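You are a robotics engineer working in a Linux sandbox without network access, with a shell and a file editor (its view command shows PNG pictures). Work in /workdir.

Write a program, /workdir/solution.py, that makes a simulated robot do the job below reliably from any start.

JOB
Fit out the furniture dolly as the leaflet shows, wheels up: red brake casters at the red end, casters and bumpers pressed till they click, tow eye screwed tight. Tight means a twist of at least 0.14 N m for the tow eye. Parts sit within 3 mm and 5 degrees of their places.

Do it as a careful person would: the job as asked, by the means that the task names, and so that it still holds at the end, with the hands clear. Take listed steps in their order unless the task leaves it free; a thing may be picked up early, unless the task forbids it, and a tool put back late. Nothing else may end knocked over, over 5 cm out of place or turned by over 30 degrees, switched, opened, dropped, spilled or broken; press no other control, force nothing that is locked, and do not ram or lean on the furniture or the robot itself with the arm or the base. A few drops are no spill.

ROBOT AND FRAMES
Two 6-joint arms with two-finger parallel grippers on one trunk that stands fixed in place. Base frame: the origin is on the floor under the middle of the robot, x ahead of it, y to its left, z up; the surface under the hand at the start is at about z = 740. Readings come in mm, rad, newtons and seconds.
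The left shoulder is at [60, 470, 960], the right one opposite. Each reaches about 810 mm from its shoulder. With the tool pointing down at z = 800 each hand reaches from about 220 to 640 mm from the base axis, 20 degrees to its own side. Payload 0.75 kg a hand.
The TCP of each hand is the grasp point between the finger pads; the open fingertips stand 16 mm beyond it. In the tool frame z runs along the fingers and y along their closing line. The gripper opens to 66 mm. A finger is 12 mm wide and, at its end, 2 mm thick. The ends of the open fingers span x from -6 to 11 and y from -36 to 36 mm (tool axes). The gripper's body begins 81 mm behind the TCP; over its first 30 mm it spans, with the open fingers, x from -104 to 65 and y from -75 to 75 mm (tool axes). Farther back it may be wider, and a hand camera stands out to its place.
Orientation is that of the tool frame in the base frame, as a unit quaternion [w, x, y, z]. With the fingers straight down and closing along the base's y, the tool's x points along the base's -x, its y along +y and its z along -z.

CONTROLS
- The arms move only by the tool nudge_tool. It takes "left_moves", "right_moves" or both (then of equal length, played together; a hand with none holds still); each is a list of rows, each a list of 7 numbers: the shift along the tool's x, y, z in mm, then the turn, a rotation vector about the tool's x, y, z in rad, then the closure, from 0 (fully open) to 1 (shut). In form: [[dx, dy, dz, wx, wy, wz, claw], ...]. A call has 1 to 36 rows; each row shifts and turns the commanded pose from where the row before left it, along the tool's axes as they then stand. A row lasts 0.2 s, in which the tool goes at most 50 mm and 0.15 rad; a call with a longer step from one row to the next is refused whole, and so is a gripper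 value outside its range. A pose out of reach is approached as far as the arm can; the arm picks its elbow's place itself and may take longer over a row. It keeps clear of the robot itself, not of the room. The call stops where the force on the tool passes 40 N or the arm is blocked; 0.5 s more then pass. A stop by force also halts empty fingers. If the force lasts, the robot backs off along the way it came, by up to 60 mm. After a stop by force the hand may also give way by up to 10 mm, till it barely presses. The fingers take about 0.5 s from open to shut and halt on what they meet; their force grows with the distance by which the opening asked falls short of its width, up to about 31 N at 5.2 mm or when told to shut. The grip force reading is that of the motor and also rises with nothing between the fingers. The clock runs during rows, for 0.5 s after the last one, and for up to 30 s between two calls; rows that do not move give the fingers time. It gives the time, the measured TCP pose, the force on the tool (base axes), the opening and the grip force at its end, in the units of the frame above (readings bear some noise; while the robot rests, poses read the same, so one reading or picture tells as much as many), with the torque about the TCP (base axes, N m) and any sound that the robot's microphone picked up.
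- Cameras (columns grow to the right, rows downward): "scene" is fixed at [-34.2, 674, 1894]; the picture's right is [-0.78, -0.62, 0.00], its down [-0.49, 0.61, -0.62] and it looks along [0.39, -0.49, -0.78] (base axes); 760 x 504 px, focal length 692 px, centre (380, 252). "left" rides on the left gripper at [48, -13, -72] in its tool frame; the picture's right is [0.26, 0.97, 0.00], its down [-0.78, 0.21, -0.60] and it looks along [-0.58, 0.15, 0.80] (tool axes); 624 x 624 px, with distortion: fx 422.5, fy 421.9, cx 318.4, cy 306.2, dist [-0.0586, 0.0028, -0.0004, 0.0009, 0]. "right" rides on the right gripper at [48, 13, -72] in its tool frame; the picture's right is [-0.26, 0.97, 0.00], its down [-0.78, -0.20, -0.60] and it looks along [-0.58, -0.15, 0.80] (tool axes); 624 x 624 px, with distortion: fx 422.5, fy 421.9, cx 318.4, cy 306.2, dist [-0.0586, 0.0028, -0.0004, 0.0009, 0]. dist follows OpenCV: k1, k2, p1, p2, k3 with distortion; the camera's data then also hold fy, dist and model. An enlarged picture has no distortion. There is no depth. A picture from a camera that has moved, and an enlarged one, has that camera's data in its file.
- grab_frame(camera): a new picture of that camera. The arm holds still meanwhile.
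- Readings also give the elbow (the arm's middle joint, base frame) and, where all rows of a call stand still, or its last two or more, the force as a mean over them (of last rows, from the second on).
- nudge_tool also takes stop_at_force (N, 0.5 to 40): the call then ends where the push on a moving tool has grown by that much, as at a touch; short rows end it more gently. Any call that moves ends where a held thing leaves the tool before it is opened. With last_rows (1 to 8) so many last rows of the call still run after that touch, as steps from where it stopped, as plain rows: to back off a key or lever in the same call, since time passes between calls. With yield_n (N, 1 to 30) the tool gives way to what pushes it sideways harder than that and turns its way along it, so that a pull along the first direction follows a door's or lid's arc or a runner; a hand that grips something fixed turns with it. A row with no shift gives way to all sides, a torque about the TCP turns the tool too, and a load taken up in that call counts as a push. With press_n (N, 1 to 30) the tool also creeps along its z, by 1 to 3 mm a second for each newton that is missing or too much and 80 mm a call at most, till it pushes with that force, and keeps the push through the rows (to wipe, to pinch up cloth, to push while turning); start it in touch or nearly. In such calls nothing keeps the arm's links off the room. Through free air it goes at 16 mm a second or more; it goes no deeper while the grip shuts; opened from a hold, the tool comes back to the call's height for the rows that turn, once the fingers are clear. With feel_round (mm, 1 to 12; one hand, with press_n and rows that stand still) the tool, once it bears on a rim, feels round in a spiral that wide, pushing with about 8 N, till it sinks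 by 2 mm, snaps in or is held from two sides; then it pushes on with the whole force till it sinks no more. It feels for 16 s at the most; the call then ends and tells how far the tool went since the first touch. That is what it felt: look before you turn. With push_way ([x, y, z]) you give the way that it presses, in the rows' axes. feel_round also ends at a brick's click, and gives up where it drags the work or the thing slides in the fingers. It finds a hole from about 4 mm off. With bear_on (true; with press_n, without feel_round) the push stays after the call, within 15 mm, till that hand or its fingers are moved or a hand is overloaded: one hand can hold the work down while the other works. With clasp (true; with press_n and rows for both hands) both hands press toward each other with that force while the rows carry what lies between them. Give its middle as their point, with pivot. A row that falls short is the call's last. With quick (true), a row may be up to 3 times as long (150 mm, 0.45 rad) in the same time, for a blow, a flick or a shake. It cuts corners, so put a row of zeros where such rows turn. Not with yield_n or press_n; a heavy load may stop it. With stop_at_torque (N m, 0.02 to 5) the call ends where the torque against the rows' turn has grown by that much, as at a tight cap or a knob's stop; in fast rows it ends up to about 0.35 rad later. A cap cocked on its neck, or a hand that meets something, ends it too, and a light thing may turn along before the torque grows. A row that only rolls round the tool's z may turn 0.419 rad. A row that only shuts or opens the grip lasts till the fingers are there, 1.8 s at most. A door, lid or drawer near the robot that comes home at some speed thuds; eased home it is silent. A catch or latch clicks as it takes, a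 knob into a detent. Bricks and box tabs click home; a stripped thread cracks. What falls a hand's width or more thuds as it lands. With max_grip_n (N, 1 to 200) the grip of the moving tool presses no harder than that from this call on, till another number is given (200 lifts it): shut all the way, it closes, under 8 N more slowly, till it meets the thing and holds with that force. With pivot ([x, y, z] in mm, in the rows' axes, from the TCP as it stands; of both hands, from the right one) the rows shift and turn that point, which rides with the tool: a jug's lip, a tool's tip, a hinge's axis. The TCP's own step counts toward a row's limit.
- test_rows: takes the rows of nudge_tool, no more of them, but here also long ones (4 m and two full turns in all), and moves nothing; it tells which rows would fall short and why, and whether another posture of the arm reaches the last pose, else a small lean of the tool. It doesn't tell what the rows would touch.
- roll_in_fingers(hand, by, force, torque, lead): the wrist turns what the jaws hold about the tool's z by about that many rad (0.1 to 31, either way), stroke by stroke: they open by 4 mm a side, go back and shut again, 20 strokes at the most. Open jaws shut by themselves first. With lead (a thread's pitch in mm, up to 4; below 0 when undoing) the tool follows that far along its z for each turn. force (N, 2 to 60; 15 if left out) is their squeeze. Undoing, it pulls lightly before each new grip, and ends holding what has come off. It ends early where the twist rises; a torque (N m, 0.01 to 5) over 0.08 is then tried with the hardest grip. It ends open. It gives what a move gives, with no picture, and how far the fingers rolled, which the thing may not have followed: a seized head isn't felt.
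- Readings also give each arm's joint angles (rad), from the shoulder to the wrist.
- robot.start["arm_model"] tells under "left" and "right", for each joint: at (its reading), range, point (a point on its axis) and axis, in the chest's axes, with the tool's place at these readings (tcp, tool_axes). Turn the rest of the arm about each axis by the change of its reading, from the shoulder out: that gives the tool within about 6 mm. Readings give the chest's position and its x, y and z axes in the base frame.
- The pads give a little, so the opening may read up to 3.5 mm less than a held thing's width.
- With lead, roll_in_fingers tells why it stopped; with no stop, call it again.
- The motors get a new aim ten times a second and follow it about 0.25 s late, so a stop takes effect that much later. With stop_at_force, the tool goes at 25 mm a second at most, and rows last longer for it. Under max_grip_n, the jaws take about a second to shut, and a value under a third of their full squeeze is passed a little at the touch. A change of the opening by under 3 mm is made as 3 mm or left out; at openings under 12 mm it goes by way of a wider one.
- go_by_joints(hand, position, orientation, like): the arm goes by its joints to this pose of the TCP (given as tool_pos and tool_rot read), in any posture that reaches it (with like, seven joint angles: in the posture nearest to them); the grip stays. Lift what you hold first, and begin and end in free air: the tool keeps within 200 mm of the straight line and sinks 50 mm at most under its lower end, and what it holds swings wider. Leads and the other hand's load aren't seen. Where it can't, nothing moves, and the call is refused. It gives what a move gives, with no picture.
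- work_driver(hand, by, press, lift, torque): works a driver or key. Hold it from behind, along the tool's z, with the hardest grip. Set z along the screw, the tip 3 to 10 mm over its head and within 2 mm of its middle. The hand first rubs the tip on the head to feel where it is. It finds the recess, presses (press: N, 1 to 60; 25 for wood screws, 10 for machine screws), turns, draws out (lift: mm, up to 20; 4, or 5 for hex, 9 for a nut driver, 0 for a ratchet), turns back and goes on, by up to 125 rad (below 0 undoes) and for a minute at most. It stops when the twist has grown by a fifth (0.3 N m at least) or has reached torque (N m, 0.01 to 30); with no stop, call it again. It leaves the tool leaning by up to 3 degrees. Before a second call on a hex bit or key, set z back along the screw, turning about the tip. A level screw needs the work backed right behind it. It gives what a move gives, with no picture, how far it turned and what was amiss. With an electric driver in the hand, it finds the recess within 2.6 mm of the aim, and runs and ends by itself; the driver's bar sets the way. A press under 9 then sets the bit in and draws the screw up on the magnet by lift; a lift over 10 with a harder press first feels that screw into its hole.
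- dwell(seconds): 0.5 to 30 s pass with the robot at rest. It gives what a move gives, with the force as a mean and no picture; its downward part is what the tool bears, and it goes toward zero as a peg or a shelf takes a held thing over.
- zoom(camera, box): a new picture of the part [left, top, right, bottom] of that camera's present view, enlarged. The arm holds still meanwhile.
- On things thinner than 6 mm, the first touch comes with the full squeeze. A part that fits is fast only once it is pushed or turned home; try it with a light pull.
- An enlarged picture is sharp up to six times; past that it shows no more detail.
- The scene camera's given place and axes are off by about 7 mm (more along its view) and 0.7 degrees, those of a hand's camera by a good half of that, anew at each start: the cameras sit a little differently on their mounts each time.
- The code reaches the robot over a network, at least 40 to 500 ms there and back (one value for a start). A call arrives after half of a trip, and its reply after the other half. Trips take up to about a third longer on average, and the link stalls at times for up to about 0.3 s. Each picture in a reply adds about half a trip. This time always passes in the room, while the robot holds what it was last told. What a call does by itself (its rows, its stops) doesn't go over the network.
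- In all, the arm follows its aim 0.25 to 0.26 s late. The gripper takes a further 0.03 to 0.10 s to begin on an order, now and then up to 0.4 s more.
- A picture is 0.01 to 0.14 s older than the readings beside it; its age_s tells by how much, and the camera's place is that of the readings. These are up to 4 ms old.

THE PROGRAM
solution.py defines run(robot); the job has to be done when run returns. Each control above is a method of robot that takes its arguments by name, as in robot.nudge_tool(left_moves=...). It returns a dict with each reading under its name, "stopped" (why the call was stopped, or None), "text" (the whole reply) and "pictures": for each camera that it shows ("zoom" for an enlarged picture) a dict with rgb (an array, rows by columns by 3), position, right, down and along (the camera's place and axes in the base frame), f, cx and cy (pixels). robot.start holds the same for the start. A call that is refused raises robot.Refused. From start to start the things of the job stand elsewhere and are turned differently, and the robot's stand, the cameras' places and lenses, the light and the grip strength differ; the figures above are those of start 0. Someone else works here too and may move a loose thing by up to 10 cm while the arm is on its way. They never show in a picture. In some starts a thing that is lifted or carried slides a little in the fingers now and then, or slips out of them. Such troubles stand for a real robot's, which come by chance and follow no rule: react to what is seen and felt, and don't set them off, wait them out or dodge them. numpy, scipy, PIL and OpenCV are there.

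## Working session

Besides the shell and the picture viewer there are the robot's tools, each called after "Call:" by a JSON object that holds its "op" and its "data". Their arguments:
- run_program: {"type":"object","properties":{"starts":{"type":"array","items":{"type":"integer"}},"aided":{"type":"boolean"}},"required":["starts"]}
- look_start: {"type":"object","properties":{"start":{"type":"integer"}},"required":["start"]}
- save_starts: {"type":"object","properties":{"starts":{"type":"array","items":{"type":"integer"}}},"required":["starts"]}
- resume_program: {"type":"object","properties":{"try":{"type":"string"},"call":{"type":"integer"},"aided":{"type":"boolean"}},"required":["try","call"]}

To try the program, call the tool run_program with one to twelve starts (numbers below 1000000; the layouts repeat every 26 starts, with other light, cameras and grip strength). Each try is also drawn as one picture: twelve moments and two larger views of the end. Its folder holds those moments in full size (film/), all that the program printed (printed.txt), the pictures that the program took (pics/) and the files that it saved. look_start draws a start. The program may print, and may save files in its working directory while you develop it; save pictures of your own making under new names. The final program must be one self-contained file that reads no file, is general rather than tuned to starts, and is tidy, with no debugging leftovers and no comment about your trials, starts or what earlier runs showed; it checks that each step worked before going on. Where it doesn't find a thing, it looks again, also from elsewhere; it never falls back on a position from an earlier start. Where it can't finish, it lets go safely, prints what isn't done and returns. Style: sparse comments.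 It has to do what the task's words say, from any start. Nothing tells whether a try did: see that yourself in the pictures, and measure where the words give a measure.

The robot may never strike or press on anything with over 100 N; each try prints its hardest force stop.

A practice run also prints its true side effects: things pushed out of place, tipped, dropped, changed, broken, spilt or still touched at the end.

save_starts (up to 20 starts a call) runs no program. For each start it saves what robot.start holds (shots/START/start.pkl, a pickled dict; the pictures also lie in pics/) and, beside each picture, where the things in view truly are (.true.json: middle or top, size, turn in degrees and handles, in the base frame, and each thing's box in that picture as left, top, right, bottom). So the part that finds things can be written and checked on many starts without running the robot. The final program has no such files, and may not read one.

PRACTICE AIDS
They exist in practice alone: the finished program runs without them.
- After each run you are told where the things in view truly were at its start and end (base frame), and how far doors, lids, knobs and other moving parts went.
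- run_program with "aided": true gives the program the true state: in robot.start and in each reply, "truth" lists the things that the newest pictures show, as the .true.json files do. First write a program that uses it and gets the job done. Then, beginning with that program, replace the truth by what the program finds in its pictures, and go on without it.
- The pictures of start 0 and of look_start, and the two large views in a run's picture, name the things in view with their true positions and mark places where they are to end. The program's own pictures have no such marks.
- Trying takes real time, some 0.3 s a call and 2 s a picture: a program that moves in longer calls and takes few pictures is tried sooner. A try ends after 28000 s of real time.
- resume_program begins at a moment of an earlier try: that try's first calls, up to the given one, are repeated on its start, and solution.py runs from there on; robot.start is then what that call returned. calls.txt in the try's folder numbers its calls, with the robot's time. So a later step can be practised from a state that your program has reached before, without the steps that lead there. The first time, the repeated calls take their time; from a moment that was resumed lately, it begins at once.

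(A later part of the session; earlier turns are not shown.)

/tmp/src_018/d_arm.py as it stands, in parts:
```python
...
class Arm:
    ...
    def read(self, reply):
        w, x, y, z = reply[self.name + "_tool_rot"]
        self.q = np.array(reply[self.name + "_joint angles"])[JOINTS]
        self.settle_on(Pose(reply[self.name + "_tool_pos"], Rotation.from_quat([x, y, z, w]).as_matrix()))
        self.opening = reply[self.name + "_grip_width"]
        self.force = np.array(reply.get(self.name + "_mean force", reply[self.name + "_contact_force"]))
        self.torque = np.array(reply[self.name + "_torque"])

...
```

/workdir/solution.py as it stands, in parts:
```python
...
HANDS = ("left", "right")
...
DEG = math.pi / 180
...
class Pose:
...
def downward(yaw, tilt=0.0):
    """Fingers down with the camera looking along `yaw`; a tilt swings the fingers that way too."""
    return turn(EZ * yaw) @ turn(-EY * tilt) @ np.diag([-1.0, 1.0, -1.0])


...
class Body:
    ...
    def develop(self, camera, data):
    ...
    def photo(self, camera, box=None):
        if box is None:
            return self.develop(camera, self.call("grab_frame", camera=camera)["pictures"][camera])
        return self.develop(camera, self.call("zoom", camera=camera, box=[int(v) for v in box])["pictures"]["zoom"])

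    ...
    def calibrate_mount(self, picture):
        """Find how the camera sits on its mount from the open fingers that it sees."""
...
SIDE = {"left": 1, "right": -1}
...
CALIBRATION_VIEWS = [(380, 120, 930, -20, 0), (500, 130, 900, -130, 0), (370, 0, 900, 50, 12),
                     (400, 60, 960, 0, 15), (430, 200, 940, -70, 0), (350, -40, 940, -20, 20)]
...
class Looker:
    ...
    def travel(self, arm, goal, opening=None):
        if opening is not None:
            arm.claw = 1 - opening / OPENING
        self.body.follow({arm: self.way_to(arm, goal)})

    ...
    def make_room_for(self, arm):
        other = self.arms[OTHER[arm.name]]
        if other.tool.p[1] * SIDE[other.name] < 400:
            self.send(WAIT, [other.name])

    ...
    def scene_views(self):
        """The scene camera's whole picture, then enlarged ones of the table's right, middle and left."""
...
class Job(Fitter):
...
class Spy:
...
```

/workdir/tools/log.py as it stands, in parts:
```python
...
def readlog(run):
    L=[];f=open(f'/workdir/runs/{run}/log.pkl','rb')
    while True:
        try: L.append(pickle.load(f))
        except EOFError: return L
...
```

```bash
cd /workdir; cat tools/mk.sh exp/trace.py tools/log.py tools/rp.py tools/ed.py; cat tools/survey.py tools/t.py; ls runs; du -sh runs; df -h /workdir | tail -1
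```

```text
#!/bin/bash
# mk.sh [python line...] : dev build
cd /workdir; cat src/[a-x]_*.py exp/trace.py > solution.py; for l in "$@"; do echo "$l" >> solution.py; done; python3 -m py_compile solution.py; python3 -m pyflakes solution.py 2>/dev/null | head


# ================================================================ development only
import pickle, time as _time, os, traceback, json
np.set_printoptions(precision=1, suppress=True, linewidth=220)
cv2.setNumThreads(1)
class Spy:
    def __init__(s, robot):
        s.robot, s.start, s.Refused, s.n, s.t, s.truth = robot, robot.start, robot.Refused, 0, 0, {}
        s.note('start', {}, robot.start)
    def note(s, name, kw, r):
        d = {k: v for k, v in r.items() if k not in ('pictures', 'text')}
        d['pics'] = {k: {a: b for a, b in v.items() if a != 'rgb'} for k, v in r.get('pictures', {}).items()}
        with open('log.pkl', 'ab') as f: pickle.dump((name, kw, d), f)
        s.t = r.get('t', s.t)
        if r.get('heard'): LOG('  HEARD', r['heard'])
        if r.get('stopped'): LOG('  STOPPED', r['stopped'][:90])
        if 'truth' in r and r.get('pictures'): s.truth = r['truth']
    def __getattr__(s, name):
        def f(**kw):
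            r = getattr(s.robot, name)(**kw); s.n += 1; s.note(name, kw, r)
            return r
        return f
SPY = None; DEPTH = [0]
def LOG(*a):
    with open('trace.txt', 'a') as f: print('%4d %4.0f' % ((SPY.n, SPY.t) if SPY else (0, 0)), ' ' * DEPTH[0], *a, file=f)
def brief(x):
    if isinstance(x, Pose): return '(%.0f,%.0f,%.0f|%.0f/%.0f)' % (*x.p[:2], x.p[2] - TABLE, x.yaw / DEG, tilt_of(x.R) / DEG)
    if isinstance(x, Hole): return brief(x.pose)
    if isinstance(x, Thing): return x.kind + brief(x.pose)
    if isinstance(x, Arm): return x.name[0].upper()
    if isinstance(x, Seat): return 'seat%s' % x.point[:2].astype(int).tolist()
    if isinstance(x, Grip): return 'grip%.0f' % (math.atan2(-x.tool.R[2, 0], -x.tool.R[2, 2]) / DEG)
    if isinstance(x, Shift): return brief(x.path[0]) + '->' + brief(x.path[-1]) + str([brief(g.tool) for g in x.grips.values()])
    if isinstance(x, (float, np.floating)): return '%.1f' % x
    if isinstance(x, (str, int, bool, np.bool_, np.ndarray)) or x is None: return str(x)
    if isinstance(x, tuple): return '(' + ' '.join(map(brief, x)) + ')'
    return ''
def traced(cls, name, before=True):
    f = getattr(cls, name)
    def g(*a, **k):
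        text = name + ' ' + ' '.join(filter(None, map(brief, a[1:])))
        if before: LOG(text)
        DEPTH[0] += 1
        try: r = f(*a, **k)
        except (Trouble, Slid) as e:
            DEPTH[0] -= 1
            if not getattr(e, 'told', 0): LOG('!!', type(e).__name__, name, str(e)[:80]); e.told = 1
            raise
        DEPTH[0] -= 1
        if r is not None or not before: LOG(name if before else text, '=', brief(r))
        return r
    setattr(cls, name, g)
for _n in 'take set_down stand_in approach screw_on enter press_home drop_in screw_in tighten hand_over slide_frame wriggle lay_down survey scene_views shift_frame empty_hands'.split(): traced(Job, _n)
for _n in 'cheapest sits find_frame see_eye_in wind'.split(): traced(Job, _n, False)
for _n in ('first', 'next'): traced(Route, _n, False)
_NAME = {id(v): k for k, v in SHAPES.items()}
_TRUE = {'frame': ('dolly frame', (0, 0, 20)), 'bushing': ('caster bushing', (0, 0, -9)), 'bumper': ('end bumper', (0, 0, 13)), 'eye': ('tow eye', (0, 0, 14.5)),
         'plain caster': ('plain caster', (2.5, 0, 10)), 'brake caster': ('brake caster', (12, 0, 10)), 'tray': ('scrap tray', (0, 0, 14)),
         'bushing block': ('bushing block', (0, 0, 17)), 'caster block': ('caster block', (0, 0, 17))}
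def true_miss(kind, pose):
    T = [t for t in SPY.truth if t['name'] == _TRUE[kind][0]]; c = pose @ _TRUE[kind][1]
    if not T: return ''
    t = min(T, key=lambda t: norm(c - t['centre']))
    return 'true%s/%s' % (np.round(t['centre'] - c).astype(int).tolist(), t.get('tilt', 0))
_locate = locate; FITS = []
def locate(picture, solids, guesses, *a, **k):
    fit = _locate(picture, solids, guesses, *a, **k); kind = _NAME.get(id(solids))
    if kind: mark(picture, kind, fit, guesses[0])
    return fit
def mark(picture, kind, fit, guess):
        g = gap(fit.pose, guess); solids = SHAPES[kind]
        LOG('.', kind, '%.2f/%d' % (fit.score, fit.count), 'moved', g[:3], '%.0fdeg' % (norm(g[3:]) / DEG), true_miss(kind, fit.pose))
        picture.__dict__.setdefault('marks', []).append(np.rint(Edges(picture, solids, fit.pose, (), 6.0).pixels).astype(int))
        img = np.clip(picture.rgb, 0, 255).astype(np.uint8)
        for m, marks in enumerate(picture.marks):
            for x, y in marks: img[max(y, 0):y + 2, max(x, 0):x + 2] = ((0, 255, 0), (0, 200, 255), (255, 0, 255))[m % 3]
        cv2.imwrite('v%04d.jpg' % picture.__dict__.setdefault('number', SPY.n), img[..., ::-1], [cv2.IMWRITE_JPEG_QUALITY, 80])
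_find_eye = find_eye
def find_eye(picture, guesses, play, others, cov=None):
    fit = _find_eye(picture, guesses, play, others, cov)
    if picture.camera != 'scene' and fit.score > .5 or len(guesses) in (1, 9, 69): mark(picture, 'eye', fit, guesses[len(guesses) // 2])
    return fit
_lower = Job.lower
def tip_text(self, arm, goal):
    tip = -EZ * TIP[self.carried(arm.name).kind]; held = self.held_pose(arm); out = unit((goal.p - arm.shoulder) * (1, 1, 0)); d = held @ tip - goal @ tip
    return 'rad %.1f tan %.1f h %.1f %.1fdeg F %s open %.1f' % (d @ out, d @ np.cross(EZ, out), self.height_over(arm, goal), norm(gap(held, goal)[3:5]) / DEG, arm.force, arm.opening)
def lower(self, arm, goal, height, force=0.0, rise=0.0):
    h = _lower(self, arm, goal, height, force, rise)
    LOG('lower to %.1f f%.0f:' % (height, force), tip_text(self, arm, goal)); return h
Job.lower = lower
_stir = Job.stir
def stir(self, arm, goal):
    h = _stir(self, arm, goal)
    LOG('stir:', tip_text(self, arm, goal)); return h
_push_along = Job.push_along
def push_along(self, arm, goal, path, force):
    q = arm.q; h = _push_along(self, arm, goal, path, force)
    if abs(q[5] - arm.q[5]) > .2: LOG('turned:', tip_text(self, arm, goal))
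    return h
Job.push_along = push_along
Job.stir = stir
_trim = Body.trim
def trim(self, arm, pose, point=(0, 0, 12), **k):
    n = SPY.n; m0 = pose @ point - arm.tool @ point; r = _trim(self, arm, pose, point, **k)
    LOG('trim', SPY.n - n, m0, '->', pose @ point - arm.tool @ point); return r
Body.trim = trim
_grip = Body.grip
def grip(self, opening, *arms):
    _grip(self, opening, *arms)
    if not opening: LOG('grip', [a.opening for a in arms])
Body.grip = grip
_survey = Job.survey
def survey(self):
    _survey(self); w = self.world
    LOG('frame', brief(self.body.frame), 'edges', w.front, w.left, 'missing', w.missing(WANTED), 'cpu %.0f' % _time.process_time())
    for t in w.things: LOG('  ', brief(t))
    for a in self.arms.values(): LOG(a.name, a.errors[:6] / DEG, a.errors[6:12], a.errors[12:] / DEG)
Job.survey = survey
class _P(pickle.Pickler):
    def persistent_id(s, o):
        if isinstance(o, Spy): return 'robot'
        if isinstance(o, type) and globals().get(o.__name__) is o and o.__module__.startswith(('<', '__main__', 'solution')): return o.__name__
def load_state(name, robot):
    u = type('U', (pickle.Unpickler,), {'persistent_load': lambda s, k: robot if k == 'robot' else globals()[k]})
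    return u(open(name, 'rb')).load()
_fill = Job.fill_one
def fill_one(self, step):
    LOG('=== fill', step[0].kind, 'cpu %.0f' % _time.process_time())
    with open('state%04d.pkl' % SPY.n, 'wb') as f: _P(f).dump(self)
    if step[0].kind == STOP_AT: raise SystemExit
    _fill(self, step)
Job.fill_one = fill_one
_run, _Job, STOP_AT, RESUME = run, Job, None, None
def run(robot):
    global SPY, Job
    SPY = Spy(robot)
    if RESUME:
        job = load_state(RESUME, SPY); SPY.n = int(RESUME[-8:-4])
        for h, arm in job.arms.items(): arm.errors = job.body.state[Body.SLOTS[h]]
        job.survey = lambda: None; Job = lambda robot: job
        _P.persistent_id = (lambda f: lambda s, o: '_Job' if o is _Job else 'none' if o is job.survey else f(s, o))(_P.persistent_id)
    try: _run(SPY)
    except SystemExit: pass
    except Exception: LOG(traceback.format_exc()); raise
    LOG('END cpu %.0f' % _time.process_time())
none = None
exec(open('/workdir/tools/dev.py').read())
def readlog(run):
    L=[];f=open(f'/workdir/runs/{run}/log.pkl','rb')
    while True:
        try: L.append(pickle.load(f))
        except EOFError: return L
def start_of(run,L):
    s=dict(L[0][2]); s['pictures']={c:pdata(f'/workdir/runs/{run}/pics/000_{c}') for c in ('scene','left','right')}; return s
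def pictures_of(run,L):
    """[(file, camera, last readings, reply)] of all pictures taken by grab_frame/zoom"""
    files=sorted(f for f in glob.glob(f'/workdir/runs/{run}/pics/*.png') if not os.path.basename(f).startswith('000')); out=[]; last=L[0][2]; k=0
    for name,kw,d in L[1:]:
        if 'left_tool_pos' in d: last=d
        if name in('grab_frame','zoom'): out.append((files[k],kw['camera'],last,d)); k+=1
    return out
def body_of(run,L):
    class R: start=start_of(run,L)
    return Body(R)
exec(open('/workdir/tools/log.py').read())
import functools
getlog=functools.lru_cache(None)(readlog)
def job_at(run,n):
    f=max(f for f in glob.glob(f'/workdir/runs/{run}/state*.pkl') if int(f[-8:-4])<=n)
    u=type('U',(pickle.Unpickler,),{'persistent_load':lambda s,k:None if k in('robot','none') else globals()[k.strip('_')]})
    job=u(open(f,'rb')).load()
    for h,arm in job.arms.items(): arm.errors=job.body.state[Body.SLOTS[h]]
    return job
@functools.lru_cache(None)
def picfiles(run):
    L=getlog(run); files=sorted((f for f in glob.glob(f'/workdir/runs/{run}/pics/*.png') if not os.path.basename(f).startswith('000')),key=lambda f:int(os.path.basename(f).split('_')[0]))
    return dict(zip([n for n,(c,k,d) in enumerate(L) if c in('grab_frame','zoom')],files))
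def pic_at(job,run,n):
    L=getlog(run); last=next(d for c,k,d in L[n::-1] if 'left_tool_pos' in d)
    for a in job.arms.values(): a.read(last)
    return job.body.develop(L[n][1]['camera'],pdata(picfiles(run)[n]))
def truth_at(run,n,name=''):
    return [t for t in getlog(run)[n][2].get('truth',[]) if name in t['name']]
def sub(name, old, new, count=1):
    p='/workdir/src/'+name; s=open(p).read()
    assert s.count(old)>=1, ('missing', name, old[:60])
    assert count!=1 or s.count(old)==1, ('many', name, old[:60])
    open(p,'w').write(s.replace(old,new))
def between(name, a, b, new):
    p='/workdir/src/'+name; s=open(p).read(); i=s.index(a); j=s.index(b,i+1) if b else len(s)
    open(p,'w').write(s[:i]+new+s[j:])
exec(open('/workdir/tools/log.py').read())
def survey(s):
    """calibrated body, pictures and truth of run 012"""
    run=f'012_start{s}'; L=readlog(run); b=body_of(run,L); T=L[0][2]['truth']
    allT={}
    for _,_,d in L:
        for t in d.get('truth',[]): allT[(t['name'],tuple(np.round(np.array(t['centre'])/10)))]=t
    T=[t for t in allT.values() if 'wheel' not in t['name']]
    cache=f'/tmp/survey{s}.pkl'
    pics=[]
    for f,c,last,d in pictures_of(run,L):
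        for a in b.arms.values(): a.read(last)
        pics.append(b.develop(c,pdata(f)))
    if os.path.exists(cache): b.state[:],b.cov=pickle.load(open(cache,'rb'))
    else:
        b2=body_of(run,L); t=[t for t in T if t['name']=='dolly frame'][0]; b.reset_frame(flat(*t['centre'][:2],t['yaw']*DEG),.5,.2)
        for h in HANDS: b.arms[h].read(L[0][2]); b.calibrate_mount(b.develop(h,b.robot.start['pictures'][h]))
        for p in [pics[i] for i in (2,5,6,7,10,11,12)]:
            b.aim(p); F=b.frame; cov=about(spread(10,4),F.p-p.pose.p)
            fit=locate(p,SHAPES['frame'],[F.turned(turn(p.pose.R[:,2]*a*DEG),p.pose.p) for a in(-3,0,3)],cov,60,tries=3)
            fit=refine(p,SHAPES['frame'],fit.pose,cov,prior=F)
            st,cv,su=b.learn(p,fit,lambda s:flat(*s[36:]),spread(.5,.15))
            if fit.score>.4: b.accept(st,cv)
        pickle.dump((b.state.copy(),b.cov),open(cache,'wb'))
    for p in pics: b.aim(p)
    return b,pics,T
exec(open('/workdir/tools/survey.py').read())
KIND={'dolly frame':'frame','caster bushing':'bushing','end bumper':'bumper','tow eye':'eye','scrap tray':'tray'}
_fe=first_edge
EE=[]
def first_edge(t,p):
    r=_fe(t,p); EE.append(int(r[0]) if r else 0); return r
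for s in map(int,sys.argv[1:]):
    b,pics,T=survey(s); t0=time.time(); w=World(b); EE.clear()
    w.take_in(w.candidates(pics[:1],FIXTURES),.7); w.take_in(w.candidates(pics[1:4],FIXTURES),.7); pool=w.candidates(pics[1:4],('brake caster','bumper','bushing')); w.take_in(pool,.7); pool+=w.candidates(pics[1:4],('plain caster','eye')); w.take_in(pool,.7); m1=w.missing(WANTED); t1=time.time()
    for p in pics[4:]:
        w.take_in(w.candidates([p],FIXTURES[:2]),.7)
        pool+=w.candidates([p],PARTS); w.take_in(pool,.7)
    m1+=['/']+w.missing(); w.take_in(pool,.52); t2=time.time();  w.map_table(pics)
    bad=[]
    for th in w.things:
        c=th.pose@vec(0,0,{'bumper':13,'bushing':-9,'eye':14.5,'tray':14,'bushing block':17,'caster block':17}.get(th.kind,10))
        if 'caster' in th.kind and 'block' not in th.kind: c=c+th.pose.R[:,0]*(12 if 'brake' in th.kind else 2.5)
        d,t=min([(norm(c-t['centre']),k) for k,t in enumerate(T) if KIND.get(t['name'],t['name'])==th.kind]+[(999,0)]); t=T[t]
        dy=wrap(th.pose.yaw-t['yaw']*DEG)/DEG if th.kind in CASTERS else 0
        if d>4.5 or abs(dy)>8 or abs(tilt_of(th.pose.R)/DEG-(t.get('tilt') or 0))>6: bad.append('%s d%.0f yaw%.0f tilt%.0f/%s'%(th.kind,d,dy,tilt_of(th.pose.R)/DEG,t.get('tilt')))
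    print(s,'%.0f %.0f %.0f'%(t1-t0,t2-t1,time.time()-t2),m1,w.missing(WANTED),'edge',w.front,w.left,bad,'\n   ',[e for e in EE[::2] if e],[e for e in EE[1::2] if e],flush=True)
    pickle.dump(([(t.kind,t.pose.p,t.pose.R) for t in w.things],w.front,w.left,w.clear,w.beyond),open(f'/tmp/world{s}.pkl','wb'))
002_start0
003_start12
004_start12
005_start12
006_start12
007_start12
007_start9
008_start12
009_start12
010_start12
011_start12
012_start0
012_start1
012_start10
012_start11
012_start2
012_start3
012_start4
012_start5
012_start6
012_start7
012_start8
012_start9
013_start1
013_start12
014_start1
014_start12
014_start3
014_start9
015_start1
015_start12
015_start2
015_start3
015_start7
015_start9
016_start3
016_start7
017_start0
017_start12
017_start3
017_start4
017_start6
017_start9
018_start26
018_start29
018_start30
018_start31
018_start32
018_start34
4.1G	runs
/dev/vda        252G  7.0G   75G   9% /
```

```bash
cd /workdir; cat tools/dev.py tools/mont.py; python3 - <<'E'
import pickle
exec(open('/workdir/tools/log.py').read())
for s in (26,29,30,31,32,34):
    L=readlog(f'018_start{s}')
    p=L[0][2]['pics']['scene']
    print(s,np.round(p['position']),np.round(p['along'],2),p['f'],len(L))
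for s in range(13):
    L=readlog(f'012_start{s}')
    p=L[0][2]['pics']['scene']
    print(s,np.round(p['position']),np.round(p['along'],2),round(p['f']),len(L))
print(L[0][2]['truth'][0])
E
sed -n 1,60p runs/018_start29/trace.txt | cut -c1-170
```

```text
import glob,json,pickle,sys,time,os
from PIL import Image
for _f in sorted(glob.glob(os.environ.get('SRC','/workdir/src')+'/[a-z]_*.py')): exec(compile(open(_f).read(),_f,'exec'))
np.set_printoptions(precision=2,suppress=True,linewidth=220)
def pdata(path):
    path=path.replace('.png',''); j=json.load(open(path+'.json')); j['rgb']=np.array(Image.open(path+'.png').convert('RGB')); return j
def load(path): return Picture(pdata(path))
def draw(pic,items,scale=1,img=None,others=()):
    img=cv2.resize(np.clip(pic.rgb,0,255).astype(np.uint8),None,fx=scale,fy=scale,interpolation=cv2.INTER_CUBIC) if img is None else img
    for it in items:
        solids,pose=it[:2]; col=it[2] if len(it)>2 else (0,255,0)
        e=Edges(pic,solids,pose,others,3.0)
        for p,l in zip(e.pixels,e.loose):
            x,y=np.rint((p+.5)*scale-.5).astype(int)
            img[max(y,0):y+2,max(x,0):x+2]=(0,200,255) if l else col
    return img
def sheet(ims,cols,scale=1,path='/tmp/a.png'):
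    ims=[cv2.resize(i,None,fx=scale,fy=scale,interpolation=cv2.INTER_AREA) for i in ims]
    h=max(i.shape[0] for i in ims);w=max(i.shape[1] for i in ims)
    W=np.zeros((h*(-(-len(ims)//cols)),w*cols,3),np.uint8)
    for k,i in enumerate(ims): W[k//cols*h:k//cols*h+i.shape[0],k%cols*w:k%cols*w+i.shape[1]]=i
    Image.fromarray(W).save(path)
def qR(q): return Rotation.from_quat([q[1],q[2],q[3],q[0]]).as_matrix()
def truth(s):
    T={}
    for c in('scene','left','right'):
        for t in json.load(open(f'/workdir/shots/{s}/pics/000_{c}.true.json'))['things']: T[(t['name'],tuple(t['centre']))]=t
    return list(T.values())
def darkmask(p,k=21):
    p.hidden=cv2.dilate(cv2.morphologyEx(((p.rgb.max(2)<62)&(np.ptp(p.rgb,axis=2)<14)).astype(np.uint8),cv2.MORPH_OPEN,np.ones((k,k),np.uint8)),np.ones((9,9),np.uint8))>0
def merit(pic,solids,pose,others=(),backdrop='table'):
    e=Edges(pic,solids,pose,others,1.5,backdrop)
    if not len(e.points): return 0,0
    v=np.clip(e.response(pic,e.pixels[:,None],1.0)[:,0],0,2)
    return float(v@e.weight),float(e.weight@pic.shows(e.pixels))
def tune(shape,g,views,steps,rounds=2,cov=None):
    # views: list of [pic,pose,others]
    for r in range(rounds):
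        for k,st in steps.items():
            vals=g[k]+st*np.arange(-4,5); sc=[]
            for v in vals:
                S=shape({**g,k:v}); m=np.array([merit(p,S,P,o) for p,P,o in views]).sum(0); sc.append(m[0]-0.5*m[1])
            sc=ndimage.gaussian_filter1d(np.array(sc),0.8,mode='nearest'); i=sc.argmax(); d=0
            if 0<i<8: d=.5*(sc[i+1]-sc[i-1])/(2*sc[i]-sc[i-1]-sc[i+1])
            g[k]=round(float(vals[i]+d*st),2)
        S=shape(g)
        for v in views: v[1]=refine(v[0],S,v[1],spread(10,4) if cov is None else cov,v[2],reaches=(4,3,2.5)).pose
        print(g,flush=True)
    return g
import sys
from PIL import Image, ImageDraw
# mont.py cols scale files...
cols=int(sys.argv[1]); sc=float(sys.argv[2]); ims=[Image.open(f).convert('RGB') for f in sys.argv[3:]]
ims=[i.resize((int(i.width*sc),int(i.height*sc)),Image.LANCZOS) for i in ims]
w=max(i.width for i in ims);h=max(i.height for i in ims)
W=Image.new('RGB',(w*cols,h*((len(ims)+cols-1)//cols)))
for k,i in enumerate(ims):
    ImageDraw.Draw(i).text((3,3),sys.argv[3+k].split('/')[-1],fill=(0,255,255)); W.paste(i,(k%cols*w,k//cols*h))
W.save('/tmp/a.png')
26 [ -930. -1275.  1996.] [ 0.61  0.6  -0.51] 692.4 740
29 [ 149.  589. 1620.] [ 0.34 -0.47 -0.81] 516.2 772
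30 [ 232. -630. 1506.] [ 0.2   0.68 -0.71] 674.0 1100
31 [ 388. -689. 1545.] [ 0.15  0.64 -0.75] 552.2 111
32 [  24. 1451. 1776.] [ 0.28 -0.79 -0.54] 692.4 580
34 [ 156.  766. 1464.] [ 0.25 -0.72 -0.65] 568.0 582
0 [ -34.  674. 1894.] [ 0.39 -0.49 -0.78] 692 28
1 [ 122. -756. 1921.] [ 0.19  0.57 -0.8 ] 692 28
2 [ 181. 1059. 1594.] [ 0.18 -0.78 -0.6 ] 692 28
3 [ 160. -368. 1628.] [ 0.28  0.55 -0.79] 554 28
4 [ -88. -672. 1687.] [ 0.43  0.47 -0.77] 587 28
5 [ 262.  395. 1639.] [ 0.18 -0.52 -0.83] 568 28
6 [  -1.  985. 2249.] [ 0.28 -0.51 -0.81] 692 28
7 [ 153.  550. 1606.] [ 0.26 -0.46 -0.85] 562 28
8 [  54. -810. 1582.] [ 0.3   0.65 -0.7 ] 572 28
9 [ 324. -569. 1533.] [ 0.18  0.65 -0.74] 596 28
10 [ 107.  595. 1879.] [ 0.27 -0.51 -0.82] 692 28
11 [ 287.  644. 1686.] [ 0.12 -0.48 -0.87] 617 28
   0    0  survey 
   0    0   scene_views 
   5    9   scene_views = 
   5    9    . frame 0.98/563 moved [ 0.6 -0.6 -1.2] 1deg true[-4, -11, 1]/0
   5    9   find_frame  = True
   7   16   . frame 0.99/745 moved [ -7.1 -20.2  -0.5] 2deg true[4, 12, 1]/0
   9   21   . frame 1.00/651 moved [ 0.6  1.6 -0.2] 0deg true[-2, -8, 0]/0
  11   28   . frame 0.92/640 moved [ 1.1 -1.5 -0. ] 0deg true[-2, -5, 0]/0
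  14   39   . frame 0.93/427 moved [-11.6   1.5   1.2] 2deg true[10, -7, -1]/0
  16   44   . frame 0.96/532 moved [ 2.2 -1.6  2.2] 0deg true[-2, -3, -2]/0
  18   51   . frame 0.99/290 moved [-1.4  0.9  0.9] 1deg true[2, -4, -1]/0
  18   51   . bushing 0.97/66 moved [ 0.2  0.4 -0.1] 1deg true[0, -3, 0]/0
  18   51   . caster block 0.97/126 moved [ 1.1  0.9 -1.6] 1deg true[-1, -4, 2]/0
  18   51   . brake caster 0.76/66 moved [ 2.8 -2.7 -0.2] 2deg true[-3, -2, 2]/0
  18   51   . brake caster 0.69/84 moved [ 2.9 -2.2 -0.5] 3deg true[-5, -1, 3]/0
  18   51   . bumper 0.83/172 moved [-0.7  0.1  0. ] 1deg true[0, -3, 1]/0
  18   51   . plain caster 0.58/91 moved [-3.4 -1.1  0.4] 1deg true[1, -4, 2]/0
  18   51   . plain caster 0.76/141 moved [ 1.7 -0.3  1.2] 1deg true[-1, -4, 0]/0
  18   51   . bumper 0.87/189 moved [ 0.7 -1.9 -2.4] 1deg true[0, -2, 3]/0
  18   51   . plain caster 0.75/95 moved [-3.2  3.9  1.9] 3deg true[3, -8, -1]/0
  18   51  frame (550,130,0|-83/0) edges 292.5 493.5 missing [] cpu 60
  18   51     tray(529,-314,-0|1/0)
  18   51     bushing block(544,383,0|-95/0)
  18   51     caster block(541,-180,-2|87/0)
  18   51     brake caster(581,-218,32|-3/1)
  18   51     brake caster(586,-148,31|-8/1)
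  18   51     bumper(367,-113,-3|85/1)
  18   51     bumper(376,442,-0|97/0)
  18   51     bushing(410,352,28|0/0)
  18   51     bushing(333,107,28|1/0)
  18   51     bushing(330,298,28|-1/0)
  18   51     bushing(630,442,28|-0/0)
  18   51     eye(599,379,34|86/1)
  18   51     plain caster(499,-139,35|-5/1)
  18   51     plain caster(498,-214,32|-5/0)
  18   51  left [ 0.   0.1 -0.2 -1.5  1.4  1.7] [ 1.1 -0.5 -0.7 -1.3 -1.7  3.4] [-0.2  0.1  0.1]
  18   51  right [ 0.2  0.   0.1 -0.8  0.3  1.9] [1.2 3.6 0.3 2.3 1.8 4.4] [-0.3  0.1  0.1]
  18   51  === fill bumper cpu 60
  18   51  cheapest seat[-152, 0] = (0.4 bumper(376,442,-0|97/0))
  18   51  take bumper(376,442,-0|97/0) True
  18   51   first  = (0.4 left grip-0)
  21   89   . bushing block 0.85/249 moved [-1.6 -0.3 -0.1] 0deg true[2, -2, 0]/0
  21   89   . bumper 0.98/268 moved [-0.8  0.2 -0.5] 1deg true[2, -2, 1]/0
  21   89   . bumper 0.98/269 moved [-0.   0.1 -0. ] 0deg true[2, -2, 1]/0
  21   89   first  = (0.4 left grip-0)
  23   91   . bumper 0.00/0 moved [ 0.  -0.2  0. ] 0deg true[-25, -64, 1]/0
  24   93  !! Trouble take the bumper is not between the fingers
  24   93  empty_hands 
  26   96  === fill bumper cpu 61
  26   96  cheapest seat[-152, 0] = (1.3 bumper(375,442,-1|97/1))
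  26   96  take bumper(375,442,-1|97/1) True
  26   96   first  = (1.3 left grip-28)
  28   98   . bushing block 1.00/328 moved [-0.3  0.8 -0.1] 0deg true[2, -3, 0]/0
  28   98   . bumper 0.00/0 moved [ -1.5 -16.3   0.3] 12deg true[-23, -48, 0]/0
  28   98   . bumper 0.09/24 moved [  3.6 -22.4   1.2] 2deg true[-28, -42, 0]/0
  28   98   first  = (0.5 left grip-0)
  30  106   . bumper 0.90/488 moved [ 0.  -0.   0.4] 1deg true[2, -2, 0]/0
  31  108   trim 0 [-0.2  0.5 -0.7] -> [-0.2  0.5 -0.7]
  32  109   grip [31.8]
  34  111   . bumper 0.56/299 moved [ 0.3  2.2 -0.9] 6deg true[2, -3, 1]/0Traceback (most recent call last):
  File "<stdin>", line 8, in <module>
  File "<string>", line 3, in readlog
FileNotFoundError: [Errno 2] No such file or directory: '/workdir/runs/012_start12/log.pkl'
```

```bash
cd /workdir; cat > exp/e10.py <<'E'
SWEEP = [(420, 320, 1040, 0, -30), (540, 320, 1000, -90, -30), (460, 320, 1040, -120, -30), (500, 80, 1000, -30, 15), (340, 200, 1040, 90, -30)]
def run(robot):
    global SPY
    SPY = Spy(robot); job = Job(SPY); body = job.body
    for hand in HANDS: body.calibrate_mount(body.develop(hand, body.first_pictures[hand]))
    job.scene_views()
    for hand, side in SIDE.items():
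        arm = job.arms[hand]
        for x, y, z, yaw, tilt in SWEEP + [CALIBRATION_VIEWS[k] for k in (2, 0, 1, 3)]:
            job.make_room_for(arm)
            job.travel(arm, Pose((x, y * side, z), downward(yaw * side * DEG, tilt * DEG)))
            body.photo(hand)
E
tools/mk.sh; cat exp/e10.py >> solution.py
```

```text
(no output)
```

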